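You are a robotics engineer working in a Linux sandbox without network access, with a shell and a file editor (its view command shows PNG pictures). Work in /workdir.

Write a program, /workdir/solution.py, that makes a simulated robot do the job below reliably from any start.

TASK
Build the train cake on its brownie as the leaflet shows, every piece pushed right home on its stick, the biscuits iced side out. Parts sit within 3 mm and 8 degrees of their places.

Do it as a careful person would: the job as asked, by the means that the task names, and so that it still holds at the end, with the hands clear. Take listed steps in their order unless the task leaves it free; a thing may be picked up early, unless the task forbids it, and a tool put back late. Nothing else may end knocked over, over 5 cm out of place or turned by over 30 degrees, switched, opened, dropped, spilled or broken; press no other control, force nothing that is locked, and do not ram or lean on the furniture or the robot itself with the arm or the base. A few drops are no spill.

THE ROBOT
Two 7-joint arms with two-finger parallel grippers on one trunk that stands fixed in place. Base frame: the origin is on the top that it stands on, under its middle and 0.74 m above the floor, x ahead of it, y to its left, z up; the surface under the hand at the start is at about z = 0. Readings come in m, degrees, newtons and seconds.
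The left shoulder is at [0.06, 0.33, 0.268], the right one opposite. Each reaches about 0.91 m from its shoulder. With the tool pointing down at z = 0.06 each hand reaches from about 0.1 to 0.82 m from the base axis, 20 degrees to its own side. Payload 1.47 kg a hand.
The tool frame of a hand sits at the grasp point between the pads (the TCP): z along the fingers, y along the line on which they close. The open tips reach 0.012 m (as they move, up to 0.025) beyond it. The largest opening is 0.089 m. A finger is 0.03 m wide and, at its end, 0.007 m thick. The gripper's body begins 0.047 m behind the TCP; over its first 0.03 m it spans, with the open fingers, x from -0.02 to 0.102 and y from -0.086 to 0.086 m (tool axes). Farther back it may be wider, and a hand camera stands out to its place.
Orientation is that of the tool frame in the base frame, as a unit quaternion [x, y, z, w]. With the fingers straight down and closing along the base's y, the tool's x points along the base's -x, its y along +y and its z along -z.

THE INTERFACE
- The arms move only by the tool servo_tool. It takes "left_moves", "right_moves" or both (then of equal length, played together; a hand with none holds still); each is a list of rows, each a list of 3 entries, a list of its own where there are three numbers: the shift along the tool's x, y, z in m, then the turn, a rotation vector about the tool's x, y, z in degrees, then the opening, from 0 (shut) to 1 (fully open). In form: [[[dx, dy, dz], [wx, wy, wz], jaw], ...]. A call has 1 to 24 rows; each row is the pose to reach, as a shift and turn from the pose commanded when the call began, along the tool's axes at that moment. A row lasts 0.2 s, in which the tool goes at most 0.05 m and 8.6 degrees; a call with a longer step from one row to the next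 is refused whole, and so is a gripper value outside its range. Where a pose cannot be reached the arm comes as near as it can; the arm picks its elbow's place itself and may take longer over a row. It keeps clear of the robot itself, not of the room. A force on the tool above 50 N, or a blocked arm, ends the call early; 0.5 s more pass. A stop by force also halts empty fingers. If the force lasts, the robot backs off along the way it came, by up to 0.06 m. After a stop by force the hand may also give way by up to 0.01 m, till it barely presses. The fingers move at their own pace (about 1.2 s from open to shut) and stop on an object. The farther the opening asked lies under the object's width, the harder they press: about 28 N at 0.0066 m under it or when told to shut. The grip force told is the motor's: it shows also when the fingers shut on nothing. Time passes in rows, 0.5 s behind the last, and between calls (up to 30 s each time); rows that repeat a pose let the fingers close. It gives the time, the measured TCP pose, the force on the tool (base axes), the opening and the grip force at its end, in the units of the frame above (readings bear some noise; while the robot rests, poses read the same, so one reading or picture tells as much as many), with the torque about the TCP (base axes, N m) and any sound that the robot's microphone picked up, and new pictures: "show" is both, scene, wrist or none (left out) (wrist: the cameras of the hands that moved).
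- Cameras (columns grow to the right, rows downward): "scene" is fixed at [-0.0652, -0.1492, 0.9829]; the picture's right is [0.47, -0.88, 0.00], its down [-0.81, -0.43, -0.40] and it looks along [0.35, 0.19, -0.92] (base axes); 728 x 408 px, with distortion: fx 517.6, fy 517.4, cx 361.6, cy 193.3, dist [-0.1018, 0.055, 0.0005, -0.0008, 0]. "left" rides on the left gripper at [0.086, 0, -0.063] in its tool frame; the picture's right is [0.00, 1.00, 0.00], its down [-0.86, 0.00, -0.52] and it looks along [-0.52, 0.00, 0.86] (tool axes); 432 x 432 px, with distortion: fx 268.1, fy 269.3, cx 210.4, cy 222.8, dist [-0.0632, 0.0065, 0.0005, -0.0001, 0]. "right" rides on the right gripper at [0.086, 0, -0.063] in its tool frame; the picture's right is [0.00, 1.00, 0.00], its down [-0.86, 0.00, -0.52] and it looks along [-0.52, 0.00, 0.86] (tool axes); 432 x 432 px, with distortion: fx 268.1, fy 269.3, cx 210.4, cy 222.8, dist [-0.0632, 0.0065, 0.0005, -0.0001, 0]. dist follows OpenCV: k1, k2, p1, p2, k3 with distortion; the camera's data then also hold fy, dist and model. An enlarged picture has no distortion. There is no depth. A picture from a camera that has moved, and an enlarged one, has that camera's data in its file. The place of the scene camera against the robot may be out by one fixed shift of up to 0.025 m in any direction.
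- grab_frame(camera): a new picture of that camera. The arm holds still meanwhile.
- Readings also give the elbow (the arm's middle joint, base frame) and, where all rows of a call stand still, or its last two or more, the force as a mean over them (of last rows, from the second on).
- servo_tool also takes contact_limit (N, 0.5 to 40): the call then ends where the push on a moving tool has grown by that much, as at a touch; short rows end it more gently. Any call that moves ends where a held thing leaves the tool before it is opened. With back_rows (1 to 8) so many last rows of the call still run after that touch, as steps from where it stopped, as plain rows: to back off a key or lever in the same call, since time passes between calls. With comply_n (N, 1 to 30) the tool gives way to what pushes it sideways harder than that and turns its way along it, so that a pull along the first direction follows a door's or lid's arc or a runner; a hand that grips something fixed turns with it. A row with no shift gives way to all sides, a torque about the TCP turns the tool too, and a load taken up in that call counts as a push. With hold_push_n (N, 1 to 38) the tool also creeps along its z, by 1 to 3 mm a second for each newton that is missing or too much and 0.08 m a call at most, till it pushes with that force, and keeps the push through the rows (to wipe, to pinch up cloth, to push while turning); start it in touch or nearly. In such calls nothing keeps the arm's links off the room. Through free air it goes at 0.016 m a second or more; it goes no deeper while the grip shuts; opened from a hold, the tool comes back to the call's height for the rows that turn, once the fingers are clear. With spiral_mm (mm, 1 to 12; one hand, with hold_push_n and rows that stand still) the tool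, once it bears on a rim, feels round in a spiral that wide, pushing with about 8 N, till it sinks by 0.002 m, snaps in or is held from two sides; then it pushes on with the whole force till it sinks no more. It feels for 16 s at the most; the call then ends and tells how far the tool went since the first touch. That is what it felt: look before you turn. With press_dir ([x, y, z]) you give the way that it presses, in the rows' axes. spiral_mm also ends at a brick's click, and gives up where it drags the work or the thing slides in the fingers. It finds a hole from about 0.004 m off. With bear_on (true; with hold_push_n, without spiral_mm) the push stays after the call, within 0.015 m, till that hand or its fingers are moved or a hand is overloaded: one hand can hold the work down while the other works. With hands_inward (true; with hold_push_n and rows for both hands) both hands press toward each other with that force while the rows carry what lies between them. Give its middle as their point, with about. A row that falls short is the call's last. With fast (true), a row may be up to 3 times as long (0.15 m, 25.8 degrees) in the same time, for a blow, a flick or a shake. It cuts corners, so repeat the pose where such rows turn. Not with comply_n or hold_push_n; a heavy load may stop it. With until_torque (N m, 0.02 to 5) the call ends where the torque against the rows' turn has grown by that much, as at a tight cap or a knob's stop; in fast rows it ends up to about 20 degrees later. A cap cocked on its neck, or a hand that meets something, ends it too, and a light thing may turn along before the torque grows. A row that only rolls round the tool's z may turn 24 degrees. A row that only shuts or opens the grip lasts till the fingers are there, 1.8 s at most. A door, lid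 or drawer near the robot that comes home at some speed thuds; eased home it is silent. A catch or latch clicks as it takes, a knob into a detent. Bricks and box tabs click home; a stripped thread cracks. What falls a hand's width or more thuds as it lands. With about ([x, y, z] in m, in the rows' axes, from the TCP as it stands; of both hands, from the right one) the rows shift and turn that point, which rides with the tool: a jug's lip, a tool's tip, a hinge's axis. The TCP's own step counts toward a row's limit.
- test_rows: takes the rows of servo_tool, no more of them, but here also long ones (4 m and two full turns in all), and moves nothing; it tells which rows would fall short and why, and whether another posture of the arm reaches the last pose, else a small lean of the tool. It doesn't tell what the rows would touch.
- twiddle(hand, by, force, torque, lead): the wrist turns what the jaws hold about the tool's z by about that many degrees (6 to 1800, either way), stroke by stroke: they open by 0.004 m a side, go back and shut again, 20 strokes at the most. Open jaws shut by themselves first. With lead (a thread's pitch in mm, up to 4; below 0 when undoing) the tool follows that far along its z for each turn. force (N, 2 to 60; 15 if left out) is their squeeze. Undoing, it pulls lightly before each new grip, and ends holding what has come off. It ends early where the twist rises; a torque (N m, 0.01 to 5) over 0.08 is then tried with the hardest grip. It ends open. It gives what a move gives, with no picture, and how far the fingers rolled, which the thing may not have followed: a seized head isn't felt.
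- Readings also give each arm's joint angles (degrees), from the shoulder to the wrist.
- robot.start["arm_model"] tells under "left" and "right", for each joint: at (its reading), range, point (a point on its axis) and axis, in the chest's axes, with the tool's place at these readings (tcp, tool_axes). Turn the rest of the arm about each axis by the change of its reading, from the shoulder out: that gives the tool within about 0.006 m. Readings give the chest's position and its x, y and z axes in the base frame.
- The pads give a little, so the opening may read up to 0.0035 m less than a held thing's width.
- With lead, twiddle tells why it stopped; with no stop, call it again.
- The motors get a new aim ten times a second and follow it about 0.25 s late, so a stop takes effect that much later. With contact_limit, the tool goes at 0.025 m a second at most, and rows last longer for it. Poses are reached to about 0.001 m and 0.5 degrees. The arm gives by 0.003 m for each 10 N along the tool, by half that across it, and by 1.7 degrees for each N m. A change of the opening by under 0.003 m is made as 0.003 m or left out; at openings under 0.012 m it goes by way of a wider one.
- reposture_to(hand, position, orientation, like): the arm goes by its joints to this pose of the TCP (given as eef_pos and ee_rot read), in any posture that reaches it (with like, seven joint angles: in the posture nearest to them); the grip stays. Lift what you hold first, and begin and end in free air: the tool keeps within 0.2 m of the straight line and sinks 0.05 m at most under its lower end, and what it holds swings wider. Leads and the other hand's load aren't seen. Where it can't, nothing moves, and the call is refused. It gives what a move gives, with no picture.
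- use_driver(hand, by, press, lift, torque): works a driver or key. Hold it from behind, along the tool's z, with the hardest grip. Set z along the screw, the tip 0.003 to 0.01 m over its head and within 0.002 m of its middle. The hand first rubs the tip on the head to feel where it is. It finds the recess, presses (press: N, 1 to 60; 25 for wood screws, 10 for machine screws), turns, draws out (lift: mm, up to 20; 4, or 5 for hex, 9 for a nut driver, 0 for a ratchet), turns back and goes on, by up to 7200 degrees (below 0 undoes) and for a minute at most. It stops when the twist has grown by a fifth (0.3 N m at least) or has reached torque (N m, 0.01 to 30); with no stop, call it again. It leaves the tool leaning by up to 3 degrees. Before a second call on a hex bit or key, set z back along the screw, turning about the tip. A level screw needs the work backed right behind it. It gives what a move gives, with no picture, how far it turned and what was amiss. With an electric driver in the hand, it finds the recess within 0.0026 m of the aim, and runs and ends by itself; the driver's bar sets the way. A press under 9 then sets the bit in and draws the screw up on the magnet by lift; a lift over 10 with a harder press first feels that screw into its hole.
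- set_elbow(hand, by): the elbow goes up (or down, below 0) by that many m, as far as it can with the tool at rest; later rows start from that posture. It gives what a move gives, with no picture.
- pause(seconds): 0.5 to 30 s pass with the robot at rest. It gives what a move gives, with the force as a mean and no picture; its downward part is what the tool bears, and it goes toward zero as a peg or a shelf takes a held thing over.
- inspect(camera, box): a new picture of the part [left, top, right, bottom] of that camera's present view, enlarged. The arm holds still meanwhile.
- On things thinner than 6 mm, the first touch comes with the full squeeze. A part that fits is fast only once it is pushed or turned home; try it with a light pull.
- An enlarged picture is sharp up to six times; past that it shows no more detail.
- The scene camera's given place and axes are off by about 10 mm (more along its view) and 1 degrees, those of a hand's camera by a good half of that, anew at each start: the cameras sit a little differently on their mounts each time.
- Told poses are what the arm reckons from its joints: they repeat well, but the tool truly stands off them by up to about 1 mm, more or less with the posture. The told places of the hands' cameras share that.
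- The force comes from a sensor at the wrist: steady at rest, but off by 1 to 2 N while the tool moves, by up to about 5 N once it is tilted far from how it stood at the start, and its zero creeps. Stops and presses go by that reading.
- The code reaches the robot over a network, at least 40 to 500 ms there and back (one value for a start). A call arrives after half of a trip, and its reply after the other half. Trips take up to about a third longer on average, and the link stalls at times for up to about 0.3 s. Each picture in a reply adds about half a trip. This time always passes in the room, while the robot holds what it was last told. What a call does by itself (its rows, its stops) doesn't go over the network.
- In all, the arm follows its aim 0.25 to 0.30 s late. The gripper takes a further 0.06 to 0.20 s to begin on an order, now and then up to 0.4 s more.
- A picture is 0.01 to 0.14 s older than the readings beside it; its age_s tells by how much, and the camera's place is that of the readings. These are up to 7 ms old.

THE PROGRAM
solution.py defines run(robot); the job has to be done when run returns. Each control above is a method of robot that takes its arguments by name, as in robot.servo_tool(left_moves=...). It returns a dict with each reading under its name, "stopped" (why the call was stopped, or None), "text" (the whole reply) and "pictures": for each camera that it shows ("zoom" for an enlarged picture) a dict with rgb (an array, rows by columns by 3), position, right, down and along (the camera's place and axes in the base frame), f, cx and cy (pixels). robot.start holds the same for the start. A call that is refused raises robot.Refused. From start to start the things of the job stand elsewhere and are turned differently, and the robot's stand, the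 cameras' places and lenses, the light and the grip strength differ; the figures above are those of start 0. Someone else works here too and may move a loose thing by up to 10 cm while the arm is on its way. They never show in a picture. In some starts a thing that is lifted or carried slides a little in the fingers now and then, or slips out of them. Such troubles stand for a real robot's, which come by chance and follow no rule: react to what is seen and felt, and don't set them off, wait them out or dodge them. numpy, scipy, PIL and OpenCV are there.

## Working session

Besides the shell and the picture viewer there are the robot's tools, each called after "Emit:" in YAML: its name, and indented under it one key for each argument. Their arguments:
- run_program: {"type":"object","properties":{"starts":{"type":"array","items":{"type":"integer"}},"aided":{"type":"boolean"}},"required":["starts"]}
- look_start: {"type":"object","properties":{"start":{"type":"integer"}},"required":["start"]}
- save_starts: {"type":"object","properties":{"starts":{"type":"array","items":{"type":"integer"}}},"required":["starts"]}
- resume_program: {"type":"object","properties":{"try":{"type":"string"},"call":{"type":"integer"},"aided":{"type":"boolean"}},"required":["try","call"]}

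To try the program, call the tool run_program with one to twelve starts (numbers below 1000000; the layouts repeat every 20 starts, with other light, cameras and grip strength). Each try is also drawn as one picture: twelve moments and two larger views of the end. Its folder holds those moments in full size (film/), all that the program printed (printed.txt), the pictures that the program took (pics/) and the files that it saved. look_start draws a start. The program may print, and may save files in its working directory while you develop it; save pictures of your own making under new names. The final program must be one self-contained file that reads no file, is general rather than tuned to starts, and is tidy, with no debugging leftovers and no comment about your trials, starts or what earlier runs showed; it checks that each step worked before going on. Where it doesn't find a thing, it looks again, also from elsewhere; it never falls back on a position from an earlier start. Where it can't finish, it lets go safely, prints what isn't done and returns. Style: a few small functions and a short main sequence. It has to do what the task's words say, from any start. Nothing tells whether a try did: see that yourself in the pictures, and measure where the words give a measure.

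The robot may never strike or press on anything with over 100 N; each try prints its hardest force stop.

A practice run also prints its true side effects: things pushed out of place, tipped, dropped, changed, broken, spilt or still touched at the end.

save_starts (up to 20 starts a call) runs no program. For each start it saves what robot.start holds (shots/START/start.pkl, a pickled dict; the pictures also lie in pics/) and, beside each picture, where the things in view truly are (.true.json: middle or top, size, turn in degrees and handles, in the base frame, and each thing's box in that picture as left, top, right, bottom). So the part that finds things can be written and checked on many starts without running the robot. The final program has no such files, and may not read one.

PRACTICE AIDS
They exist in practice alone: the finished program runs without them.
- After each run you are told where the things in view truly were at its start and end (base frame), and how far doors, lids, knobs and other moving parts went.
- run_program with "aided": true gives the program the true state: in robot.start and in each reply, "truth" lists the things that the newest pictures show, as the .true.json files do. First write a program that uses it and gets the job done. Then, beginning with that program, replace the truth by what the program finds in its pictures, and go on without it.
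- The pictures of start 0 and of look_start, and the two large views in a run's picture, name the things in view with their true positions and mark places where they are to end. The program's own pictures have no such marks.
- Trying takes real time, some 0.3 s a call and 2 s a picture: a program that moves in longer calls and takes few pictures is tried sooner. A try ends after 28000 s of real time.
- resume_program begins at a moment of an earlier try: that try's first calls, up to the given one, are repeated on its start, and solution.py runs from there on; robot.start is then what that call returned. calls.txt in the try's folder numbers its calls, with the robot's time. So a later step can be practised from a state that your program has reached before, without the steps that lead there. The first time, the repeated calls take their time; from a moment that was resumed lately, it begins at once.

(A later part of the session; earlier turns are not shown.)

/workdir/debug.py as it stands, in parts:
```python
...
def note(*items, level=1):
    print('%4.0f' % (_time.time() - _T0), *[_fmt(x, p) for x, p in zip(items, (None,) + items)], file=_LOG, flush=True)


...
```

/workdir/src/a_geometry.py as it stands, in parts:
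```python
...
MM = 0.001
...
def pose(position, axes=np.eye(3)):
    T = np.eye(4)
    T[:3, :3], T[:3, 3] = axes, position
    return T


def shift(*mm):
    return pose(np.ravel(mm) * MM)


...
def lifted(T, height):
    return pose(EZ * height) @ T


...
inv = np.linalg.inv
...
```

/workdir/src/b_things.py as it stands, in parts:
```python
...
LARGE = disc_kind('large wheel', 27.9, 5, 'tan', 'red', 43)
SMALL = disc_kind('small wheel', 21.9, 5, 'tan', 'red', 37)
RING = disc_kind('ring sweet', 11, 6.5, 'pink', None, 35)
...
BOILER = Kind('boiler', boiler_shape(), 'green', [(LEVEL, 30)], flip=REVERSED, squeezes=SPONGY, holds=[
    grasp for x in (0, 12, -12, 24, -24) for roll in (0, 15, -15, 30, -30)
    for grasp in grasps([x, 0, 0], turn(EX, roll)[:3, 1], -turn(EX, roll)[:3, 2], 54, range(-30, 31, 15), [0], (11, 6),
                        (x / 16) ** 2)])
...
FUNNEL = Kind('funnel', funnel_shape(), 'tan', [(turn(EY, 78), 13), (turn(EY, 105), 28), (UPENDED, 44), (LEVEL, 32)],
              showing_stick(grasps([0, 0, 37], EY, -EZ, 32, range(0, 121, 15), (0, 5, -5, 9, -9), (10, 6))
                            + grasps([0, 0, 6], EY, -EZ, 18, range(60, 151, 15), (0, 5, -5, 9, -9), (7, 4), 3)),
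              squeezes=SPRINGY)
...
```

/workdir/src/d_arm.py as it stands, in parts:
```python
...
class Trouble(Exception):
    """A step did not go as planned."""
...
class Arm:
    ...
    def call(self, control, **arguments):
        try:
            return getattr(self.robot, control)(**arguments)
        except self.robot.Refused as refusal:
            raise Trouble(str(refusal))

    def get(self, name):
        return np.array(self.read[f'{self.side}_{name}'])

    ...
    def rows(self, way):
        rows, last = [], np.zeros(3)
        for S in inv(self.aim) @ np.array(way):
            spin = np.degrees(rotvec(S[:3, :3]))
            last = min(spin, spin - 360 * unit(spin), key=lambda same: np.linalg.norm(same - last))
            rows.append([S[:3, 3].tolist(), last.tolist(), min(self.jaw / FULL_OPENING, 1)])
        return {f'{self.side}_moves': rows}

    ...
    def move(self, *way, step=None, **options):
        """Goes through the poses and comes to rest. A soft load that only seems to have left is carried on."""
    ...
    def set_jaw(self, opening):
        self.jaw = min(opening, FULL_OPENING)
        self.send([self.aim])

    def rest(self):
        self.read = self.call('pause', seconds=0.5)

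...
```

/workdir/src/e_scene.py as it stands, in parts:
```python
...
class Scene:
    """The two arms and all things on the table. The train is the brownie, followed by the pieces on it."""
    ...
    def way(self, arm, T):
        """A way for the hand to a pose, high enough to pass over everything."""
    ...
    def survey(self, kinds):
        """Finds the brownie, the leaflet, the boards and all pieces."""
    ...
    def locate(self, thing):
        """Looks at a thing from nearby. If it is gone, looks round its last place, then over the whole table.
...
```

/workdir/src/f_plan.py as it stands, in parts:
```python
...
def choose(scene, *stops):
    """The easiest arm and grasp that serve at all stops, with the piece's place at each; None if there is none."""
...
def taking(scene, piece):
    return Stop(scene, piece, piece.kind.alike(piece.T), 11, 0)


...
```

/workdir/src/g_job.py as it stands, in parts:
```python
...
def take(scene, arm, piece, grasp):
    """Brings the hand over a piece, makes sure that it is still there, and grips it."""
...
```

```bash
cd /workdir && sed -n '/===== right buffer/,/===== boiler /p' runs/026_start8/log.txt | grep -v "flips\|confirm" | cut -c1-220 | head -90
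```

```text
 413 ===== right buffer 206.50 373.90
 426   recheck ring sweet 0.80 @[176.0 241.1 36.1] d<[0.5 -0.1 -0.6] [0.5 -6.5 -0.8]>
 432 plan left 7.14 grasp 3.47 strain [0.4 0.5] crowd [1.9 0.8] checks 884 <[188.6 236.6 56.2] az 4 lean 15 to -84> <[154.4 -60.8 59.0] az 179 lean 0 to -1>
     (d033)
 445   grip 4.50 22.00 22.00
 449   in hand 0.86 1 @[-12.1 -0.5 21.8] d<[0.4 -0.5 0.7] [-0.0 0.3 -0.4]> 21.60
     (d034)
 449 plan left 1.33 grasp 0 strain [0.5] crowd [0.8] checks 7 <[154.3 -60.3 59.8] az 179 lean 0 to -122>
 465   in hand 0.81 3 @[-12.8 -0.0 21.3] d<[-0.7 0.4 -0.6] [-0.0 -0.7 0.3]> 21.30
     (d035)
 465   base 0.57 @[258.0 -82.6 69.0] d<[0.7 0.2 0.8] [-0.1 -0.1 -0.1]>
     (d036)
 469   in hand 0.90 1 @[-12.7 0.7 21.2] d<[0.1 0.7 -0.0] [-0.0 -0.1 0.3]> 21.60
     (d037)
 470   base 0.57 @[258.4 -82.7 69.1] d<[0.6 -0.1 0.1] [-0.0 -0.1 0.2]>
     (d038)
 474     out 21.40 push 0.30 side [0.0 -0.0 -0.4] g 21.60 [-0.4 0.1 -0.8]
 476     out 18.40 push 0.10 side [-0.0 -0.1 0.2] g 21.90 [0.1 -0.0 -0.5]
 480     out 15.40 push 2.60 side [0.0 0.3 2.0] g 21.70 [-0.4 0.2 0.1]
 480   felt to 15.40
 484 plan left 1.10 grasp 0 strain [0.5] crowd [0.6] checks 7 <[155.0 -61.5 60.0] az 180 lean 1 to -17>
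 491   in hand 0.91 1 @[-12.4 1.1 20.9] d<[0.4 0.4 -0.3] [-0.0 -0.7 0.2]> 21.00
     (d039)
 492   base 0.60 @[257.7 -82.3 69.4] d<[-0.5 0.3 0.3] [-0.0 -0.1 -0.2]>
     (d040)
 496   in hand 0.90 1 @[-12.4 0.9 20.9] d<[-0.0 -0.2 -0.1] [0.0 -0.7 -0.2]> 21.60
     (d041)
 496   base 0.57 @[258.2 -82.9 69.2] d<[0.5 -0.5 -0.2] [0.1 -0.0 0.0]>
     (d042)
 501     out 21.40 push 0.10 side [-0.0 -0.2 0.1] g 21.30 [-0.8 -0.1 -0.0]
 502     out 18.40 push -0.30 side [-0.0 -0.3 -0.4] g 21.40 [-0.5 -0.0 -0.3]
 507     out 15.40 push 2.31 side [0.0 1.8 3.3] g 21.70 [-0.7 -0.6 0.6]
 507   felt to 15.40
 511 plan left 1.46 grasp 0 strain [0.6] crowd [0.9] checks 7 <[155.8 -61.7 59.8] az 179 lean 2 to -5>
 518   in hand 0.88 1 @[-11.9 0.7 20.3] d<[0.4 -0.1 -0.6] [0.0 -0.4 -0.1]> 21.20
     (d043)
 519   base 0.58 @[258.2 -82.8 69.7] d<[-0.0 0.1 0.5] [-0.0 -0.1 0.1]>
     (d044)
 523   in hand 0.90 1 @[-12.5 0.7 20.5] d<[-0.5 0.0 0.2] [0.0 -0.2 -0.1]> 21.50
     (d045)
 523   base 0.58 @[258.5 -83.0 69.6] d<[0.4 -0.1 -0.2] [0.1 -0.1 0.1]>
     (d046)
 528     out 21.40 push 0.60 side [-0.0 -0.1 0.0] g 21.40 [0.5 0.3 0.3]
 529     out 18.40 push 0.80 side [0.0 0.1 -0.2] g 21.30 [-0.3 -0.1 0.1]
 532     out 15.40 push 3.60 side [0.0 1.9 3.0] g 21.40 [-0.2 -0.5 0.8]
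 532   felt to 15.40
 535 TROUBLE the right buffer does not go on
 536 plan left 0.05 grasp 0 strain [0.0] crowd [0.0] checks 3 <[290.1 365.4 38.0] az 60 lean 3 to -124>
 554     out 9 push -0.10 side [-0.4 0.1 0.0] g 21.70 [1.8 -0.7 -0.7]
 555     out 6 push -0.20 side [-0.1 0.3 0.0] g 21.00 [1.8 -0.6 -0.9]
 557     out 3 push -0.20 side [-0.4 0.3 0.0] g 21.00 [1.9 -0.6 -1.1]
 558     out 1.50 push 2.50 side [-1.1 -0.2 0.0] g 21.00 [2.1 -0.6 0.4]
 558   felt to 1.50
 569   recheck ring sweet 0.75 @[285.2 356.4 11.7] d<[-1.8 2.1 -1.3] [-0.1 0.0 -0.2]>
 573 plan left 4.11 grasp 2.77 strain [0.0 0.3] crowd [0.3 0.8] checks 460 <[279.3 346.2 29.7] az 60 lean 0 to 60> <[155.7 -61.1 56.6] az -1 lean 0 to 179>
     (d047)
 585   grip 4.50 21.20 16.20
 589   in hand 0.84 1 @[11.5 0.3 17.9] d<[-0.1 0.3 -0.2] [0.0 0.6 0.2]> 16.40
     (d048)
 590 plan left 1.65 grasp 0 strain [0.3] crowd [1.4] checks 8 <[156.3 -60.9 56.7] az -0 lean 0 to -15>
 604   in hand 0.90 1 @[11.6 -0.5 17.5] d<[0.1 -0.8 -0.4] [-0.0 -0.2 -0.6]> 16.90
     (d049)
 605   base 0.92 @[257.7 -83.5 69.4] d<[-1.1 -0.4 -0.1] [0.0 0.2 -0.3]>
     (d050)
 608   in hand 0.89 1 @[11.7 -0.5 17.4] d<[0.1 0.1 -0.1] [0.0 -0.1 0.3]> 15.80
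     (d051)
 609   base 0.96 @[258.1 -83.4 69.3] d<[0.3 0.1 -0.1] [0.0 0.0 0.2]>
     (d052)
 614     out 21.40 push 0.20 side [-0.0 -0.1 -0.1] g 16.50 [-0.3 -0.4 0.3]
 615     out 18.40 push 0.21 side [0.0 0.5 -0.2] g 16.60 [-0.3 -0.3 0.4]
 617     out 15.40 push 0.00 side [0.0 0.4 0.1] g 16.60 [-0.4 0.1 0.2]
 619     out 12.40 push 0.00 side [0.0 0.3 0.1] g 16.60 [0.4 -0.6 0.5]
 623     out 3.00 push 0.92 side [0.0 2.0 4.3] g 16.30 [0.0 -0.2 0.2]
 626     out 1.50 push -0.10 side [0.0 0.1 0.2] g 16.60 [0.1 -0.6 0.2]
 628     out 0.00 push 0.20 side [0.0 0.4 -0.1] g 16.40 [0.0 -0.5 0.1]
 630     out -1.50 push 2.59 side [-0.0 -0.6 0.1] g 16.30 [-1.3 -0.8 0.0]
 630   felt to -1.50
 635   base 0.84 @[258.3 -83.5 69.3] d<[0.1 -0.2 0.0] [0.0 0.0 -0.0]>
     (d053)
 635   seated right buffer 0.79 1 <[-0.0 0.0 0.3] [0.1 0.3 0.0]>
     (d054)
 635 ===== left buffer 554.90 381.70
 648   recheck ring sweet 0.78 @[197.6 -398.3 34.4] d<[0.9 0.6 -0.1] [-0.4 -6.7 -2.4]>
 654 no plan 2 1860
 661 plan right 4.63 grasp 2.21 strain [0.4 0.7] crowd [1.1 0.2] checks 256 <[194.1 -398.0 57.1] az -4 lean 16 to -4> <[153.6 -109.2 60.7] az 3 lean 21 to -45>
     (d055)
 673   grip 4.50 21.20 16.20
 677   in hand 0.92 1 @[10.6 -0.5 21.4] d<[0.5 -0.5 0.0] [-0.1 0.6 -0.3]> 16.50
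     (d056)
 677 no plan 1 13
```

```bash
cd /workdir && sed -n 700,720p runs/026_start8/calls.txt | tr '\n' ';'; head -3 runs/026_start8/calls.txt; cp solution.py v/sol_026.py; ls runs/026_start8/pics | tail -24 | tr '\n' ' '
```

```text
700 1084.5 s grab_frame;701 1084.7 s inspect;702 1090.6 s servo_tool;703 1091.6 s servo_tool;704 1091.8 s test_rows;705 1091.9 s test_rows;706 1093.2 s servo_tool;707 1099.5 s servo_tool;708 1102.5 s servo_tool;709 1102.6 s inspect;710 1105.4 s servo_tool;711 1105.5 s inspect;712 1108.9 s servo_tool;713 1110.2 s servo_tool;714 1111.3 s pause;715 1112.2 s servo_tool;716 1113.3 s pause;717 1114.0 s servo_tool;718 1115.2 s servo_tool;719 1117.3 s servo_tool;720 1123.0 s servo_tool;1 5.1 s servo_tool
2 10.6 s servo_tool
3 12.0 s servo_tool
745_left.json 745_left.png 746_zoom.json 746_zoom.png 750_left.json 750_left.png 751_zoom.json 751_zoom.png 760_zoom.json 760_zoom.png 762_zoom.json 762_zoom.png 775_left.json 775_left.png 776_zoom.json 776_zoom.png 780_left.json 780_left.png 781_zoom.json 781_zoom.png 790_zoom.json 790_zoom.png 792_zoom.json 792_zoom.png 
```

```bash
cd /workdir && cat > solution.py <<'E'
def run(robot):
    def say(tag, r):
        print(tag, r['time'], r['right_opening'], r['right_grasp_force'], r['right_contact_force'], r['right_eef_pos'], r.get('stopped'))
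    say('start', robot.start)
    def jaw(mm):
        r = robot.servo_tool(right_moves=[[[0,0,0],[0,0,0],mm/88.8]]); say('jaw %.1f' % mm, r)
        say('  pause', robot.pause(seconds=0.5))
        return r
    robot.inspect(camera='right', box=[130,200,300,370])
    print(jaw(29.4)['text'])
    robot.inspect(camera='right', box=[130,200,300,370])
    say('  pause', robot.pause(seconds=2))
E
```

```text
(no output)
```

Emit:
resume_program:
  try: "026_start8"
  call: 714

```text
start 8: the program ran to its end; ended at 1116 s after 5 calls; force stops 0; side effects: tc funnel broken; picture: runs/027_start8/film.png
truly, at the start (base frame, m): brownie chassis middle [0.256, -0.084, 0.069], turned -91.0 degrees; small biscuit wheel middle [0.186, 0.076, 0.037], turned -86.0 degrees; large biscuit wheel middle [0.181, 0.16, 0.043], turned -86.0 degrees; small biscuit wheel middle [0.208, -0.234, 0.037], turned -94.0 degrees; large biscuit wheel middle [0.202, -0.319, 0.043], turned -94.0 degrees; ring sweet middle [0.197, -0.399, 0.035], turned -94.0 degrees; swiss roll boiler middle [0.311, 0.065, 0.033], turned 85.0 degrees; chocolate biscuit middle [0.272, -0.404, 0.04], turned -94.0 degrees; cake cab middle [0.303, -0.229, 0.042], turned -119.0 degrees; chocolate roof middle [0.347, -0.334, 0.019], turned -4.0 degrees; wafer funnel middle [0.294, 0.213, 0.019], turned 97.0 degrees; gumdrop dome middle [0.351, -0.415, 0.032], turned -94.0 degrees; train cake leaflet middle [0.534, -0.082, 0.133], turned -91.0 degrees; second train cake board middle [0.282, -0.325, 0.016], turned -94.0 degrees; first train cake board middle [0.26, 0.165, 0.016], turned -86.0 degrees
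truly, at the end (base frame, m): brownie chassis middle [0.26, -0.084, 0.069], turned -91.0 degrees; large biscuit wheel middle [0.317, -0.041, 0.042], turned 179.0 degrees; swiss roll boiler middle [0.227, -0.083, 0.081], turned -92.0 degrees; cake cab middle [0.32, -0.085, 0.09], turned -90.0 degrees; wafer funnel middle [0.286, 0.356, 0.011], turned -32.0 degrees; first train cake board middle [0.26, 0.165, 0.016], turned -86.0 degrees
start 1111.3 0.0328 0.1 [-0.7, -0.2, 0.5] [0.2708, 0.3293, 0.0325] None
jaw 29.4 1112.3 0.0308 9.1 [-0.6, 0.0, 0.5] [0.2708, 0.3293, 0.0325] None
  pause 1113.5 0.026 5.4 [-0.5, -0.1, 0.5] [0.2707, 0.3293, 0.0327] None
time: 1112.3
left_eef_pos: [0.2092, 0.6488, 0.3005]
left_ee_rot: [0.865, 0.501, 0.002, -0.001]
left_contact_force: [-0.3, 1.1, -0.1]
left_mean force: [-0.23, 0.97, -0.05]
left_wrist_torque: [-0.16, -0.05, -0.01]
left_opening: 0.024
left_grasp_force: 0.1
left_joint angles: [-28.5, -29.3, -29.1, 128.7, -14.1, 77.6, 8.8]
left_elbow: [-0.043, 0.3029, 0.5458]
right_eef_pos: [0.2708, 0.3293, 0.0325]
right_ee_rot: [0.789, 0.454, 0.359, -0.207]
right_contact_force: [-0.6, 0.0, 0.5]
right_mean force: [-0.72, -0.2, 0.49]
right_wrist_torque: [-0.09, 0.01, -0.01]
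right_opening: 0.0308
right_grasp_force: 9.1
right_joint angles: [-80.7, -52.7, 149.6, 108.8, -4.2, -22.7, 34.5]
right_elbow: [0.044, -0.0681, 0.409]
right joints allow a turn about the tool's z of: [190.0, -80.0]
chest position: [0.0001, 0.0, 0.268]
chest axes: [[1.0, 0.0, 0.0], [0.0, 1.0, 0.0], [0.0, 0.0, 1.0]]
  pause 1116.3 0.0296 0.1 [-0.9, 0.2, 0.4] [0.2707, 0.3292, 0.0325] None
```

```bash
cd /workdir && cat > solution.py <<'E'
def run(robot):
    def fmt(r): return '%.1f/%.1f' % (r['right_opening'] * 1e3, r['right_grasp_force'])
    def jaw(mm):
        return robot.servo_tool(right_moves=[[[0,0,0],[0,0,0],mm/88.8]])
    for ask in (32.2, 31.8, 31.4, 31.0, 30.6, 30.2, 29.8, 29.4):
        a = jaw(36.5)
        out = [fmt(jaw(ask))] + [fmt(robot.pause(seconds=0.5)) for _ in range(4)]
        print(ask, fmt(a), *out)
E
```

```text
(no output)
```

Emit:
resume_program:
  try: "026_start8"
  call: 714

```text
start 8: the program ran to its end; ended at 1167 s after 48 calls; force stops 0; side effects: tc funnel broken; picture: runs/028_start8/film.png
truly, at the start (base frame, m): brownie chassis middle [0.256, -0.084, 0.069], turned -91.0 degrees; small biscuit wheel middle [0.186, 0.076, 0.037], turned -86.0 degrees; large biscuit wheel middle [0.181, 0.16, 0.043], turned -86.0 degrees; small biscuit wheel middle [0.208, -0.234, 0.037], turned -94.0 degrees; large biscuit wheel middle [0.202, -0.319, 0.043], turned -94.0 degrees; ring sweet middle [0.197, -0.399, 0.035], turned -94.0 degrees; swiss roll boiler middle [0.311, 0.065, 0.033], turned 85.0 degrees; chocolate biscuit middle [0.272, -0.404, 0.04], turned -94.0 degrees; cake cab middle [0.303, -0.229, 0.042], turned -119.0 degrees; chocolate roof middle [0.347, -0.334, 0.019], turned -4.0 degrees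; wafer funnel middle [0.294, 0.213, 0.019], turned 97.0 degrees; gumdrop dome middle [0.351, -0.415, 0.032], turned -94.0 degrees; train cake leaflet middle [0.534, -0.082, 0.133], turned -91.0 degrees; second train cake board middle [0.282, -0.325, 0.016], turned -94.0 degrees; first train cake board middle [0.26, 0.165, 0.016], turned -86.0 degrees
truly, at the end (base frame, m): brownie chassis middle [0.26, -0.084, 0.069], turned -91.0 degrees; large biscuit wheel middle [0.317, -0.041, 0.042], turned 179.0 degrees; swiss roll boiler middle [0.227, -0.083, 0.081], turned -92.0 degrees; cake cab middle [0.32, -0.085, 0.09], turned -90.0 degrees; chocolate roof middle [0.32, -0.085, 0.135], turned 89.0 degrees; wafer funnel middle [0.286, 0.356, 0.011], turned -32.0 degrees; first train cake board middle [0.26, 0.165, 0.016], turned -86.0 degrees; snowy cake board middle [0.262, 0.365, -0.219], turned -90.0 degrees; bottom cake tier middle [0.532, 0.365, -0.186], turned -90.0 degrees
32.2 36.8/0.1 32.8/0.0 32.8/0.0 32.8/0.1 32.8/0.1 32.8/0.1
31.8 36.8/0.1 31.6/0.0 31.6/0.0 31.6/0.1 31.6/0.0 31.6/0.1
31.4 36.8/0.0 31.6/0.0 31.6/0.0 31.6/0.0 31.6/0.0 31.6/0.1
31.0 36.8/0.0 31.2/1.1 31.2/0.8 31.2/1.4 31.2/1.4 31.2/1.0
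30.6 36.0/0.0 31.2/0.9 31.2/0.6 31.2/0.2 31.2/0.2 31.2/0.8
30.2 36.4/0.1 31.2/1.8 31.2/1.8 31.2/1.2 31.2/1.7 31.2/1.5
29.8 36.8/0.1 31.2/2.6 31.2/2.6 31.2/2.3 31.2/2.2 31.2/2.1
29.4 36.8/0.1 26.0/14.1 29.6/0.0 29.6/0.2 29.6/0.1 29.6/0.1
```

```bash
cd /workdir && cat > solution.py <<'E'
def run(robot):
    def fmt(r): return '%.1f/%.1f' % (r['right_opening'] * 1e3, r['right_grasp_force'])
    def jaw(mm):
        return robot.servo_tool(right_moves=[[[0,0,0],[0,0,0],mm/88.8]])
    def go(x, z):
        jaw(38)
        robot.servo_tool(right_moves=[[[x*k/4e3,0,z*k/4e3],[0,0,0],38/88.8] for k in (1,2,3,4,4,4)])
    for x, z in ((-7, -6), (4, 0), (3, 2), (0, 4)):
        go(x, z)
        for ask in (30.2, 29.4, 29.0):
            a = jaw(36.5)
            out = [fmt(jaw(ask))] + [fmt(robot.pause(seconds=0.5)) for _ in range(3)]
            print(x, z, ask, *out)
E
```

```text
(no output)
```

Emit:
resume_program:
  try: "026_start8"
  call: 714

```text
start 8: the program ran to its end; ended at 1191 s after 68 calls; force stops 0; side effects: tc funnel broken; picture: runs/029_start8/film.png
truly, at the start (base frame, m): brownie chassis middle [0.256, -0.084, 0.069], turned -91.0 degrees; small biscuit wheel middle [0.186, 0.076, 0.037], turned -86.0 degrees; large biscuit wheel middle [0.181, 0.16, 0.043], turned -86.0 degrees; small biscuit wheel middle [0.208, -0.234, 0.037], turned -94.0 degrees; large biscuit wheel middle [0.202, -0.319, 0.043], turned -94.0 degrees; ring sweet middle [0.197, -0.399, 0.035], turned -94.0 degrees; swiss roll boiler middle [0.311, 0.065, 0.033], turned 85.0 degrees; chocolate biscuit middle [0.272, -0.404, 0.04], turned -94.0 degrees; cake cab middle [0.303, -0.229, 0.042], turned -119.0 degrees; chocolate roof middle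 [0.347, -0.334, 0.019], turned -4.0 degrees; wafer funnel middle [0.294, 0.213, 0.019], turned 97.0 degrees; gumdrop dome middle [0.351, -0.415, 0.032], turned -94.0 degrees; train cake leaflet middle [0.534, -0.082, 0.133], turned -91.0 degrees; second train cake board middle [0.282, -0.325, 0.016], turned -94.0 degrees; first train cake board middle [0.26, 0.165, 0.016], turned -86.0 degrees
truly, at the end (base frame, m): brownie chassis middle [0.26, -0.084, 0.069], turned -91.0 degrees; large biscuit wheel middle [0.317, -0.041, 0.042], turned 179.0 degrees; swiss roll boiler middle [0.227, -0.083, 0.081], turned -92.0 degrees; cake cab middle [0.32, -0.085, 0.09], turned -90.0 degrees; chocolate roof middle [0.32, -0.085, 0.135], turned 89.0 degrees; wafer funnel middle [0.286, 0.356, 0.011], turned -31.0 degrees; first train cake board middle [0.26, 0.165, 0.016], turned -86.0 degrees; snowy cake board middle [0.262, 0.365, -0.219], turned -90.0 degrees; bottom cake tier middle [0.532, 0.365, -0.186], turned -90.0 degrees
-7 -6 30.2 31.2/2.9 31.2/3.6 31.2/2.6 31.2/3.2
-7 -6 29.4 30.8/5.7 30.8/5.2 30.8/5.9 30.8/5.8
-7 -6 29.0 30.8/5.6 30.8/6.4 30.8/5.7 30.8/5.9
4 0 30.2 30.8/9.9 30.4/0.0 30.4/0.1 30.4/0.1
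4 0 29.4 29.6/0.0 29.6/0.0 29.6/0.0 29.6/0.0
4 0 29.0 28.4/0.0 28.4/0.0 28.4/0.0 28.4/0.0
3 2 30.2 30.4/0.0 30.4/0.0 30.4/0.1 30.4/0.0
3 2 29.4 29.6/0.1 29.6/0.0 29.6/0.0 29.6/0.0
3 2 29.0 28.4/0.0 28.4/0.0 28.4/0.0 28.4/0.1
0 4 30.2 30.4/0.0 30.4/0.0 30.4/0.1 30.4/0.1
0 4 29.4 29.6/0.1 29.6/0.1 29.6/0.0 29.6/0.1
0 4 29.0 28.4/0.1 28.4/0.0 28.4/0.1 28.4/0.2
```

```bash
cd /workdir && cat > x_funnel.py <<'E'

def run(robot):
    import random
    scene = Scene(robot)
    scene.survey([BOILER, LARGE, LARGE, SMALL, SMALL, RING, RING, FUNNEL])
    piece = next(t for t in scene.loose if t.kind is FUNNEL)
    every = list(FUNNEL.grasps); rnd = random.Random(1)
    class Broke(Exception): pass
    def trial(arm, piece, width):
        home = arm.aim
        for name, asks in PROTOCOL:
            out = []
            for k in range(8):
                arm.set_jaw(width + 5 * MM)
                arm.move(pose([0, 0, rnd.uniform(0, 1.5) * MM]) @ home @ shift(rnd.uniform(-1.5, 1.5), 0, 0))
                for under in asks:
                    arm.set_jaw(width - under * MM); a = (arm.get('opening') * 1e3, float(arm.get('grasp_force')))
                    arm.rest(); b = (arm.get('opening') * 1e3, float(arm.get('grasp_force')))
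                out.append('%.1f/%.1f' % b)
                if min(a[0], b[0]) < width / MM - under - 1.5 or max(a[1], b[1]) > 8.5 or (b[1] < .3 and k):
                    arm.rest()
                    note('EXP', arm.side, width * 1e3, name, *out, 'BROKE', list(a), arm.get('opening') * 1e3, arm.get('grasp_force')); arm.set_jaw(width + 11 * MM); raise Broke
            note('EXP', arm.side, width * 1e3, name, *out)
        arm.set_jaw(width + 11 * MM)
        raise Trouble('next')
    global grip
    grip = trial
    A, B = [('1.8', [1.8])], [('now', [-0.6, 2.6])]
    try:
        for width, lean, PROTOCOL in ((18, (0, 25), A + B), (18, (25, 60), A + B), (32, (0, 25), A), (32, (35, 60), A), (32, (0, 25), B), (32, (35, 60), B)):
            scene.locate(piece)
            FUNNEL.grasps = [g for g in every if abs(g.width / MM - width) < 1]
            stop = taking(scene, piece)
            leans = np.degrees(np.arccos(np.clip(-stop.poses[..., 2, 2], -1, 1)))
            stop.crowds[(leans < lean[0]) | (leans > lean[1])] = np.inf
            if plan := choose(scene, stop):
                piece.T = plan.places[0]
                note('EXP at', inv(plan.grasp.T)[:3, 3] * 1e3, inv(plan.grasp.T)[:3, 2], piece.T @ plan.grasp.T)
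                with contextlib.suppress(Trouble):
                    take(scene, plan.arm, piece, plan.grasp)
    except Broke:
        pass
E
cat > xbuild.sh <<'E'
#!/bin/bash
# experiment build: library + experiment's run() + debug helpers
cat src/*.py $1 debug.py > solution.py
E
chmod +x xbuild.sh; ./xbuild.sh x_funnel.py; python -m py_compile solution.py && echo ok
```

```text
ok
```

Emit:
run_program:
  starts: [8,1,3,10]

```text
start 8: the program ran to its end; ended at 177 s after 69 calls; force stops 0; side effects: none; picture: runs/030_start8/film.png
truly, at the start (base frame, m): brownie chassis middle [0.256, -0.084, 0.069], turned -91.0 degrees; small biscuit wheel middle [0.186, 0.076, 0.037], turned -86.0 degrees; large biscuit wheel middle [0.181, 0.16, 0.043], turned -86.0 degrees; small biscuit wheel middle [0.208, -0.234, 0.037], turned -94.0 degrees; large biscuit wheel middle [0.202, -0.319, 0.043], turned -94.0 degrees; ring sweet middle [0.197, -0.399, 0.035], turned -94.0 degrees; swiss roll boiler middle [0.311, 0.065, 0.033], turned 85.0 degrees; chocolate biscuit middle [0.272, -0.404, 0.04], turned -94.0 degrees; cake cab middle [0.303, -0.229, 0.042], turned -119.0 degrees; chocolate roof middle [0.347, -0.334, 0.019], turned -4.0 degrees; wafer funnel middle [0.294, 0.213, 0.019], turned 97.0 degrees; gumdrop dome middle [0.351, -0.415, 0.032], turned -94.0 degrees; train cake leaflet middle [0.534, -0.082, 0.133], turned -91.0 degrees; second train cake board middle [0.282, -0.325, 0.016], turned -94.0 degrees; first train cake board middle [0.26, 0.165, 0.016], turned -86.0 degrees
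truly, at the end (base frame, m): brownie chassis middle [0.256, -0.084, 0.069], turned -91.0 degrees; small biscuit wheel middle [0.186, 0.076, 0.037], turned -86.0 degrees; large biscuit wheel middle [0.181, 0.16, 0.043], turned -86.0 degrees; ring sweet middle [0.176, 0.24, 0.035], turned -86.0 degrees; small biscuit wheel middle [0.208, -0.234, 0.037], turned -94.0 degrees; large biscuit wheel middle [0.202, -0.319, 0.043], turned -94.0 degrees; ring sweet middle [0.197, -0.399, 0.035], turned -94.0 degrees; swiss roll boiler middle [0.311, 0.065, 0.033], turned 85.0 degrees; chocolate biscuit middle [0.272, -0.404, 0.04], turned -94.0 degrees; cake cab middle [0.303, -0.229, 0.042], turned -119.0 degrees; chocolate roof middle [0.347, -0.334, 0.019], turned -4.0 degrees; wafer funnel middle [0.294, 0.214, 0.019], turned 97.0 degrees; first train cake board middle [0.26, 0.165, 0.016], turned -86.0 degrees; train cake leaflet middle [0.534, -0.082, 0.133], turned -91.0 degrees

start 1: the program ran to its end; ended at 171 s after 63 calls; force stops 0; side effects: tc funnel broken; picture: runs/030_start1/film.png
truly, at the start (base frame, m): brownie chassis middle [0.313, -0.066, 0.069], turned -90.0 degrees; small biscuit wheel middle [0.267, 0.082, 0.037], turned -83.0 degrees; large biscuit wheel middle [0.258, 0.166, 0.043], turned -83.0 degrees; ring sweet middle [0.249, 0.246, 0.035], turned -83.0 degrees; small biscuit wheel middle [0.245, -0.23, 0.037], turned -90.0 degrees; large biscuit wheel middle [0.245, -0.315, 0.043], turned -90.0 degrees; ring sweet middle [0.245, -0.395, 0.035], turned -90.0 degrees; swiss roll boiler middle [0.382, 0.102, 0.033], turned 150.0 degrees; chocolate biscuit middle [0.32, -0.395, 0.04], turned -90.0 degrees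; cake cab middle [0.311, -0.203, 0.042], turned 61.0 degrees; chocolate roof middle [0.438, -0.268, 0.019], turned 67.0 degrees; wafer funnel middle [0.358, 0.229, 0.019], turned -117.0 degrees; gumdrop dome middle [0.292, -0.27, 0.028], turned -39.0 degrees; train cake leaflet middle [0.598, 0.017, 0.133], turned -88.0 degrees; first train cake board middle [0.337, 0.175, 0.016], turned -83.0 degrees; second train cake board middle [0.325, -0.315, 0.016], turned -90.0 degrees
truly, at the end (base frame, m): brownie chassis middle [0.313, -0.066, 0.069], turned -90.0 degrees; small biscuit wheel middle [0.267, 0.082, 0.037], turned -83.0 degrees; large biscuit wheel middle [0.258, 0.166, 0.043], turned -83.0 degrees; ring sweet middle [0.249, 0.246, 0.035], turned -83.0 degrees; small biscuit wheel middle [0.245, -0.23, 0.037], turned -90.0 degrees; large biscuit wheel middle [0.245, -0.315, 0.043], turned -90.0 degrees; ring sweet middle [0.245, -0.395, 0.035], turned -90.0 degrees; swiss roll boiler middle [0.382, 0.102, 0.033], turned 150.0 degrees; chocolate biscuit middle [0.32, -0.395, 0.04], turned -90.0 degrees; cake cab middle [0.311, -0.203, 0.042], turned 61.0 degrees; chocolate roof middle [0.438, -0.268, 0.019], turned 67.0 degrees; wafer funnel middle [0.359, 0.228, 0.019], turned -117.0 degrees; gumdrop dome middle [0.292, -0.27, 0.028], turned -39.0 degrees; first train cake board middle [0.337, 0.175, 0.016], turned -83.0 degrees; train cake leaflet middle [0.598, 0.017, 0.133], turned -88.0 degrees

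start 3: the program ran to its end; ended at 291 s after 128 calls; force stops 0; side effects: none; picture: runs/030_start3/film.png
truly, at the start (base frame, m): brownie chassis middle [0.235, 0.028, 0.069], turned 96.0 degrees; small biscuit wheel middle [0.245, 0.18, 0.037], turned -90.0 degrees; large biscuit wheel middle [0.245, 0.265, 0.043], turned -90.0 degrees; ring sweet middle [0.245, 0.345, 0.035], turned -90.0 degrees; small biscuit wheel middle [0.248, -0.15, 0.037], turned -85.0 degrees; large biscuit wheel middle [0.255, -0.235, 0.043], turned -85.0 degrees; ring sweet middle [0.261, -0.315, 0.035], turned -85.0 degrees; swiss roll boiler middle [0.34, 0.162, 0.033], turned -93.0 degrees; chocolate biscuit middle [0.336, -0.309, 0.04], turned -85.0 degrees; cake cab middle [0.339, -0.116, 0.042], turned 77.0 degrees; chocolate roof middle [0.354, -0.232, 0.019], turned 24.0 degrees; wafer funnel middle [0.295, 0.304, 0.019], turned 40.0 degrees; gumdrop dome middle [0.432, -0.275, 0.028], turned -1.0 degrees; train cake leaflet middle [0.601, 0.039, 0.133], turned -92.0 degrees; second train cake board middle [0.335, -0.229, 0.016], turned -85.0 degrees; first train cake board middle [0.325, 0.265, 0.016], turned -90.0 degrees
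truly, at the end (base frame, m): brownie chassis middle [0.235, 0.028, 0.069], turned 96.0 degrees; small biscuit wheel middle [0.245, 0.18, 0.037], turned -90.0 degrees; large biscuit wheel middle [0.245, 0.265, 0.043], turned -90.0 degrees; ring sweet middle [0.245, 0.345, 0.035], turned -90.0 degrees; swiss roll boiler middle [0.34, 0.162, 0.033], turned -93.0 degrees; chocolate roof middle [0.354, -0.232, 0.019], turned 24.0 degrees; wafer funnel middle [0.295, 0.305, 0.019], turned 39.0 degrees; gumdrop dome middle [0.432, -0.275, 0.028], turned -1.0 degrees; first train cake board middle [0.325, 0.265, 0.016], turned -90.0 degrees; train cake leaflet middle [0.601, 0.039, 0.133], turned -92.0 degrees

start 10: the program ran to its end; ended at 218 s after 82 calls; force stops 0; side effects: none; picture: runs/030_start10/film.png
truly, at the start (base frame, m): brownie chassis middle [0.32, -0.087, 0.069], turned -92.0 degrees; small biscuit wheel middle [0.255, 0.083, 0.037], turned -95.0 degrees; large biscuit wheel middle [0.262, 0.168, 0.043], turned -95.0 degrees; ring sweet middle [0.268, 0.248, 0.035], turned -95.0 degrees; small biscuit wheel middle [0.23, -0.243, 0.037], turned -87.0 degrees; large biscuit wheel middle [0.235, -0.328, 0.043], turned -87.0 degrees; ring sweet middle [0.239, -0.408, 0.035], turned -87.0 degrees; swiss roll boiler middle [0.38, 0.131, 0.033], turned 71.0 degrees; chocolate biscuit middle [0.314, -0.404, 0.04], turned -87.0 degrees; cake cab middle [0.345, -0.246, 0.042], turned 42.0 degrees; chocolate roof middle [0.38, -0.325, 0.019], turned 3.0 degrees; wafer funnel middle [0.415, 0.209, 0.019], turned -85.0 degrees; gumdrop dome middle [0.311, -0.341, 0.028], turned 125.0 degrees; train cake leaflet middle [0.587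, -0.113, 0.133], turned -88.0 degrees; second train cake board middle [0.315, -0.323, 0.016], turned -87.0 degrees; first train cake board middle [0.342, 0.162, 0.016], turned -95.0 degrees
truly, at the end (base frame, m): brownie chassis middle [0.32, -0.087, 0.069], turned -92.0 degrees; small biscuit wheel middle [0.255, 0.083, 0.037], turned -95.0 degrees; large biscuit wheel middle [0.262, 0.168, 0.043], turned -95.0 degrees; ring sweet middle [0.268, 0.248, 0.035], turned -95.0 degrees; small biscuit wheel middle [0.23, -0.243, 0.037], turned -87.0 degrees; large biscuit wheel middle [0.235, -0.328, 0.043], turned -87.0 degrees; ring sweet middle [0.239, -0.408, 0.035], turned -87.0 degrees; swiss roll boiler middle [0.38, 0.131, 0.033], turned 71.0 degrees; chocolate biscuit middle [0.314, -0.404, 0.04], turned -87.0 degrees; cake cab middle [0.345, -0.246, 0.042], turned 42.0 degrees; chocolate roof middle [0.38, -0.325, 0.019], turned 3.0 degrees; wafer funnel middle [0.416, 0.208, 0.019], turned -83.0 degrees; gumdrop dome middle [0.311, -0.341, 0.028], turned 125.0 degrees; first train cake board middle [0.342, 0.162, 0.016], turned -95.0 degrees; train cake leaflet middle [0.587, -0.113, 0.133], turned -88.0 degrees; second train cake board middle [0.315, -0.323, 0.016], turned -87.0 degrees
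```

```bash
cd /workdir && for s in 8 1 3 10; do echo "-- $s"; grep "EXP" runs/030_start$s/log.txt | cut -c1-250; done
```

```text
-- 8
 173 EXP at [0.8 0.0 22.5] [-1.0 -0.0 -0.3] <[286.7 212.6 40.2] az -171 lean 4 to 9>
 198 EXP right 18.00 1.8 17.6/3.9 17.2/5.2 BROKE [17.6 10.9] 17.20 5.20
-- 1
 166 EXP at [10.8 0.0 22.5] [-1.0 -0.0 -0.3] <[354.8 230.7 39.0] az -24 lean 3 to 156>
 186 EXP left 18.00 1.8 22.0/13.6 BROKE [22.0 13.4] 22.00 13.30
-- 3
 279 EXP at [5.8 0.0 19.5] [-1.0 -0.0 -0.3] <[290.7 305.3 34.9] az 134 lean 3 to -46>
 300 EXP right 18.00 1.8 18.9/5.8 20.4/9.6 BROKE [20.4 9.5] 20.40 9.60
-- 10
 204 EXP at [35.7 0.0 23.9] [-1.0 -0.0 -0.3] <[389.3 204.0 38.9] az 11 lean 4 to -169>
 222 EXP left 32.00 1.8 29.6/0.0 BROKE [30.8 11.9] 29.60 0.00
```

```bash
cd /workdir && cat > solution.py <<'E'
def run(robot):
    log = open('log.txt', 'w')
    def fmt(r): return '%.1f/%.1f' % (r['right_opening'] * 1e3, r['right_grasp_force'])
    def jaw(mm, dx=0):
        return robot.servo_tool(right_moves=[[[dx,0,0],[0,0,0],mm/88.8]])
    r = robot.test_rows(right_moves=[[[0,0,0],[0,0,0],.4]]); print(list(r), file=log)
    g = robot.grab_frame(camera='right'); print(list(g), file=log)
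    probe = (lambda: robot.test_rows(right_moves=[[[0,0,0],[0,0,0],.4]])) if 'right_opening' in r else (lambda: robot.grab_frame(camera='right'))
    sign = 1
    for ask in (30.6, 30.2, 29.8, 29.8, 29.4, 29.4, 29.0, 25.4, 25.0, 24.6, 24, 23):
        jaw(70); sign = -sign
        r = jaw(ask, 0.0006 * sign); t0 = r['time']; out = [fmt(r)]
        for _ in range(14):
            r = probe(); out.append(fmt(r))
        print(ask, '%.1f s' % (r['time'] - t0), *out, file=log, flush=True)
E
```

```text
(no output)
```

Emit:
resume_program:
  try: "026_start8"
  call: 714

```text
start 8: the program crashed; ended at 1115 s after 5 calls; force stops 0; side effects: tc funnel is still touched; picture: runs/031_start8/film.png
truly, at the start (base frame, m): brownie chassis middle [0.256, -0.084, 0.069], turned -91.0 degrees; small biscuit wheel middle [0.186, 0.076, 0.037], turned -86.0 degrees; large biscuit wheel middle [0.181, 0.16, 0.043], turned -86.0 degrees; small biscuit wheel middle [0.208, -0.234, 0.037], turned -94.0 degrees; large biscuit wheel middle [0.202, -0.319, 0.043], turned -94.0 degrees; ring sweet middle [0.197, -0.399, 0.035], turned -94.0 degrees; swiss roll boiler middle [0.311, 0.065, 0.033], turned 85.0 degrees; chocolate biscuit middle [0.272, -0.404, 0.04], turned -94.0 degrees; cake cab middle [0.303, -0.229, 0.042], turned -119.0 degrees; chocolate roof middle [0.347, -0.334, 0.019], turned -4.0 degrees; wafer funnel middle [0.294, 0.213, 0.019], turned 97.0 degrees; gumdrop dome middle [0.351, -0.415, 0.032], turned -94.0 degrees; train cake leaflet middle [0.534, -0.082, 0.133], turned -91.0 degrees; second train cake board middle [0.282, -0.325, 0.016], turned -94.0 degrees; first train cake board middle [0.26, 0.165, 0.016], turned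 -86.0 degrees
truly, at the end (base frame, m): brownie chassis middle [0.26, -0.084, 0.069], turned -91.0 degrees; large biscuit wheel middle [0.317, -0.041, 0.042], turned 179.0 degrees; swiss roll boiler middle [0.227, -0.083, 0.081], turned -92.0 degrees; cake cab middle [0.32, -0.085, 0.09], turned -90.0 degrees; chocolate roof middle [0.32, -0.085, 0.135], turned 89.0 degrees; wafer funnel middle [0.286, 0.356, 0.011], turned -32.0 degrees; first train cake board middle [0.26, 0.165, 0.016], turned -86.0 degrees; snowy cake board middle [0.262, 0.365, -0.219], turned -90.0 degrees; bottom cake tier middle [0.532, 0.365, -0.186], turned -90.0 degrees
Traceback (most recent call last):
  File "solution.py", line 14, in run
    r = probe(); out.append(fmt(r))
                            ~~~^^^
  File "solution.py", line 3, in fmt
    def fmt(r): return '%.1f/%.1f' % (r['right_opening'] * 1e3, r['right_grasp_force'])
                                      ~^^^^^^^^^^^^^^^^^
KeyError: 'right_opening'
```

```bash
cd /workdir && cat runs/031_start8/log.txt | cut -c1-400
```

```text
['stopped', 'text', 'every row is in reach', 'pictures']
['stopped', 'text', 'taken', 'pictures']
```

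```bash
cd /workdir && cat > solution.py <<'E'
def run(robot):
    log = open('log.txt', 'w')
    def fmt(r): return '%.1f/%.1f' % (r['right_opening'] * 1e3, r['right_grasp_force'])
    def jaw(mm):
        return robot.servo_tool(right_moves=[[[0,0,0],[0,0,0],mm/88.8]])
    def go(x, z):
        robot.servo_tool(right_moves=[[[x*k/4e3,0,z*k/4e3],[0,0,0],38/88.8] for k in (1,2,3,4,4,4)])
    for ask in (28.4, 28.8):
      for x, z in ((0, 0), (-3, -2), (-4, -4), (4, 0), (3, 2), (0, 4)):
        jaw(38); go(x, z); out = []
        for pre in (36.5, ask + 3.3, 42):
            jaw(38.3 if pre > 40 else 40); jaw(pre)
            r = jaw(ask); p = robot.pause(seconds=0.5); out += [fmt(r), fmt(p), '|']
            if p['right_grasp_force'] < 1: print(x, z, ask, *out, 'END', file=log); jaw(40); return
        print(x, z, ask, *out, file=log, flush=True)
    jaw(40)
E
```

```text
(no output)
```

Emit:
resume_program:
  try: "026_start8"
  call: 714

```text
start 8: the program ran to its end; ended at 1326 s after 169 calls; force stops 0; side effects: none; picture: runs/032_start8/film.png
truly, at the start (base frame, m): brownie chassis middle [0.256, -0.084, 0.069], turned -91.0 degrees; small biscuit wheel middle [0.186, 0.076, 0.037], turned -86.0 degrees; large biscuit wheel middle [0.181, 0.16, 0.043], turned -86.0 degrees; small biscuit wheel middle [0.208, -0.234, 0.037], turned -94.0 degrees; large biscuit wheel middle [0.202, -0.319, 0.043], turned -94.0 degrees; ring sweet middle [0.197, -0.399, 0.035], turned -94.0 degrees; swiss roll boiler middle [0.311, 0.065, 0.033], turned 85.0 degrees; chocolate biscuit middle [0.272, -0.404, 0.04], turned -94.0 degrees; cake cab middle [0.303, -0.229, 0.042], turned -119.0 degrees; chocolate roof middle [0.347, -0.334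, 0.019], turned -4.0 degrees; wafer funnel middle [0.294, 0.213, 0.019], turned 97.0 degrees; gumdrop dome middle [0.351, -0.415, 0.032], turned -94.0 degrees; train cake leaflet middle [0.534, -0.082, 0.133], turned -91.0 degrees; second train cake board middle [0.282, -0.325, 0.016], turned -94.0 degrees; first train cake board middle [0.26, 0.165, 0.016], turned -86.0 degrees
truly, at the end (base frame, m): brownie chassis middle [0.26, -0.084, 0.069], turned -91.0 degrees; large biscuit wheel middle [0.317, -0.041, 0.042], turned 179.0 degrees; swiss roll boiler middle [0.227, -0.083, 0.081], turned -92.0 degrees; cake cab middle [0.32, -0.085, 0.09], turned -90.0 degrees; chocolate roof middle [0.32, -0.085, 0.135], turned 89.0 degrees; wafer funnel middle [0.288, 0.359, 0.011], turned -30.0 degrees; first train cake board middle [0.26, 0.165, 0.016], turned -86.0 degrees; snowy cake board middle [0.262, 0.365, -0.219], turned -90.0 degrees; bottom cake tier middle [0.532, 0.365, -0.186], turned -90.0 degrees
```

```bash
cd /workdir && cat runs/032_start8/log.txt | cut -c1-400
```

```text
0 0 28.4 30.4/7.3 30.4/7.9 | 30.4/7.4 30.4/7.8 | 30.4/7.5 30.4/7.5 |
-3 -2 28.4 30.8/5.9 30.8/5.8 | 30.8/6.6 30.8/5.9 | 30.8/5.4 30.8/5.7 |
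-4 -4 28.4 30.8/7.3 30.8/7.3 | 30.8/6.2 30.8/6.3 | 30.8/7.1 30.8/7.2 |
4 0 28.4 30.8/7.4 30.8/7.4 | 30.8/7.2 30.8/6.7 | 30.8/7.2 30.8/6.7 |
3 2 28.4 30.8/5.9 30.8/6.2 | 30.8/7.2 30.8/7.3 | 30.8/7.8 30.8/8.0 |
0 4 28.4 30.8/4.7 30.8/5.7 | 30.8/6.5 30.8/6.5 | 30.8/5.7 30.8/6.2 |
0 0 28.8 30.8/3.7 30.8/4.2 | 30.8/4.8 30.8/4.7 | 30.8/6.4 30.8/5.8 |
-3 -2 28.8 30.8/7.1 30.8/7.0 | 30.8/5.5 30.8/6.0 | 30.8/5.8 30.8/5.5 |
-4 -4 28.8 30.4/5.9 30.4/5.7 | 30.4/6.0 30.4/6.0 | 30.4/6.6 30.4/6.5 |
4 0 28.8 30.8/6.9 30.8/6.5 | 30.8/5.5 30.8/5.9 | 30.4/6.3 30.4/7.2 |
3 2 28.8 30.8/5.9 30.8/5.6 | 30.8/5.2 30.8/5.2 | 30.8/5.6 30.8/6.0 |
0 4 28.8 30.8/5.5 30.8/5.6 | 30.8/5.1 30.8/5.1 | 30.8/6.0 30.8/5.6 |
```

```bash
cd /workdir
cat > x_stuck.py <<'E'

def run(robot):
    class R:
        start = dict(robot.start); Refused = robot.Refused
        def __getattr__(s, k): return getattr(robot, k)
    R.start['arm_model'] = {'left': {'point': [[.06, .33, 0]]}, 'right': {'point': [[.06, -.33, 0]]}}
    R.start['pictures'] = {s: robot.grab_frame(camera=s)['pictures'][s] for s in ('left', 'right')}
    scene = Scene(R()); arm = scene.arms[1]
    def test(tag, way): note(tag, arm.call('test_rows', **arm.rows(way))['text'][:420])
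    note(arm.T, arm.get('joint angles'), arm.get('elbow') * 1e3)
    test('park', scene.way(arm, arm.parking))
    try: arm.move(*scene.way(arm, arm.parking))
    except Trouble as t: note(t, arm.T, arm.get('joint angles'), arm.get('elbow') * 1e3, arm.read['text'][:500])
    test('up', [lifted(arm.aim, .12)])
    test('back', [arm.aim @ shift(0, 0, -100)])
    test('fwd', [shift(60, 0, 120) @ arm.aim])
    test('side', [shift(0, -80, 120) @ arm.aim])
    for by in (0.15,):
        try:
            arm.read = arm.call('set_elbow', hand='right', by=by); note('elbow', arm.T, arm.get('joint angles'), arm.get('elbow') * 1e3, arm.read['text'][:200])
        except Trouble as t: note(t)
        test('park', scene.way(arm, arm.parking))
    try: arm.move(*scene.way(arm, arm.parking)); note('parked')
    except Trouble as t: note(t, arm.T, arm.get('joint angles'), arm.get('elbow') * 1e3, arm.read['text'][:300])
E
./xbuild.sh x_stuck.py; python -m py_compile solution.py && echo ok
```

```text
ok
```

Emit:
resume_program:
  try: "026_start8"
  call: 749

```text
start 8: the program ran to its end; ended at 1176 s after 11 calls; force stops 0; side effects: tc funnel broken; picture: runs/033_start8/film.png
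truly, at the start (base frame, m): brownie chassis middle [0.256, -0.084, 0.069], turned -91.0 degrees; small biscuit wheel middle [0.186, 0.076, 0.037], turned -86.0 degrees; large biscuit wheel middle [0.181, 0.16, 0.043], turned -86.0 degrees; small biscuit wheel middle [0.208, -0.234, 0.037], turned -94.0 degrees; large biscuit wheel middle [0.202, -0.319, 0.043], turned -94.0 degrees; ring sweet middle [0.197, -0.399, 0.035], turned -94.0 degrees; swiss roll boiler middle [0.311, 0.065, 0.033], turned 85.0 degrees; chocolate biscuit middle [0.272, -0.404, 0.04], turned -94.0 degrees; cake cab middle [0.303, -0.229, 0.042], turned -119.0 degrees; chocolate roof middle [0.347, -0.334, 0.019], turned -4.0 degrees; wafer funnel middle [0.294, 0.213, 0.019], turned 97.0 degrees; gumdrop dome middle [0.351, -0.415, 0.032], turned -94.0 degrees; train cake leaflet middle [0.534, -0.082, 0.133], turned -91.0 degrees; second train cake board middle [0.282, -0.325, 0.016], turned -94.0 degrees; first train cake board middle [0.26, 0.165, 0.016], turned -86.0 degrees
truly, at the end (base frame, m): brownie chassis middle [0.26, -0.084, 0.069], turned -91.0 degrees; small biscuit wheel middle [0.213, -0.04, 0.036], turned 179.0 degrees; large biscuit wheel middle [0.317, -0.041, 0.042], turned 179.0 degrees; ring sweet middle [0.169, -0.062, 0.037], turned -91.0 degrees; ring sweet middle [0.168, -0.104, 0.037], turned -91.0 degrees; swiss roll boiler middle [0.227, -0.083, 0.081], turned -92.0 degrees; chocolate biscuit middle [0.179, -0.082, 0.082], turned -92.0 degrees; cake cab middle [0.32, -0.085, 0.09], turned -90.0 degrees; chocolate roof middle [0.32, -0.085, 0.135], turned 89.0 degrees; wafer funnel middle [0.286, 0.357, 0.011], turned -33.0 degrees; first train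 cake board middle [0.26, 0.165, 0.016], turned -86.0 degrees; snowy cake board middle [0.262, 0.365, -0.219], turned -90.0 degrees; bottom cake tier middle [0.532, 0.365, -0.186], turned -90.0 degrees
```

```bash
cd /workdir && cat runs/033_start8/log.txt | grep -v "^left_\|^chest" | cut -c1-520
```

```text
threads 1 1
  49 <[251.7 302.9 62.7] az 57 lean 48 to -122> [-73.9 -45.1 145.6 117.5 -2.2 -20.5 34.4] [22.0 -93.1 444.0]
  49 park right hand would fall short: row 1 (row 1: the arm would meet the other arm; short by 0.089 m and 0.0 degrees; another posture of the arm reaches the last pose)
  50 the arm fell short <[251.7 302.1 131.9] az 57 lean 48 to -122> [-70.7 -34.8 142.0 119.7 -4.3 -13.1 32.0] [23.9 -129.0 484.8] time: 1173.2
right_eef_pos: [0.2517, 0.3021, 0.1319]
right_ee_rot: [0.801, 0.441, 0.353, -0.198]
right_contact_force: [-0.4, -0.1, -0.1]
right_wrist_torque: [-0.01, 0.0, 0.01]
right_opening: 0.0428
r
  50 up right hand would fall short: row 1 (row 1: the arm would meet the other arm; short by 0.12 m and 0.0 degrees; another posture of the arm reaches the last pose)
  50 back right hand would fall short: row 1 (row 1: the arm would meet the other arm; short by 0.1 m and 0.0 degrees; no clear posture reaches the last pose from here; it does with the tool turned by [11.0, 17.0, 22.0] degrees about the base axes)
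  51 fwd every row is in reach
  51 side every row is in reach
  51 elbow <[251.5 302.9 131.7] az 57 lean 48 to -122> [-70.7 -34.9 142.0 119.6 -4.2 -13.0 32.0] [23.9 -129.0 484.8] time: 1174.7
  51 park right hand would fall short: row 1 (row 1: the arm would meet the other arm; short by 0.088 m and 0.0 degrees; another posture of the arm reaches the last pose)
  52 the arm fell short <[251.5 303.0 131.8] az 57 lean 48 to -122> [-70.7 -34.9 142.0 119.5 -4.2 -13.0 32.0] [23.9 -129.0 484.8] time: 1175.7
```

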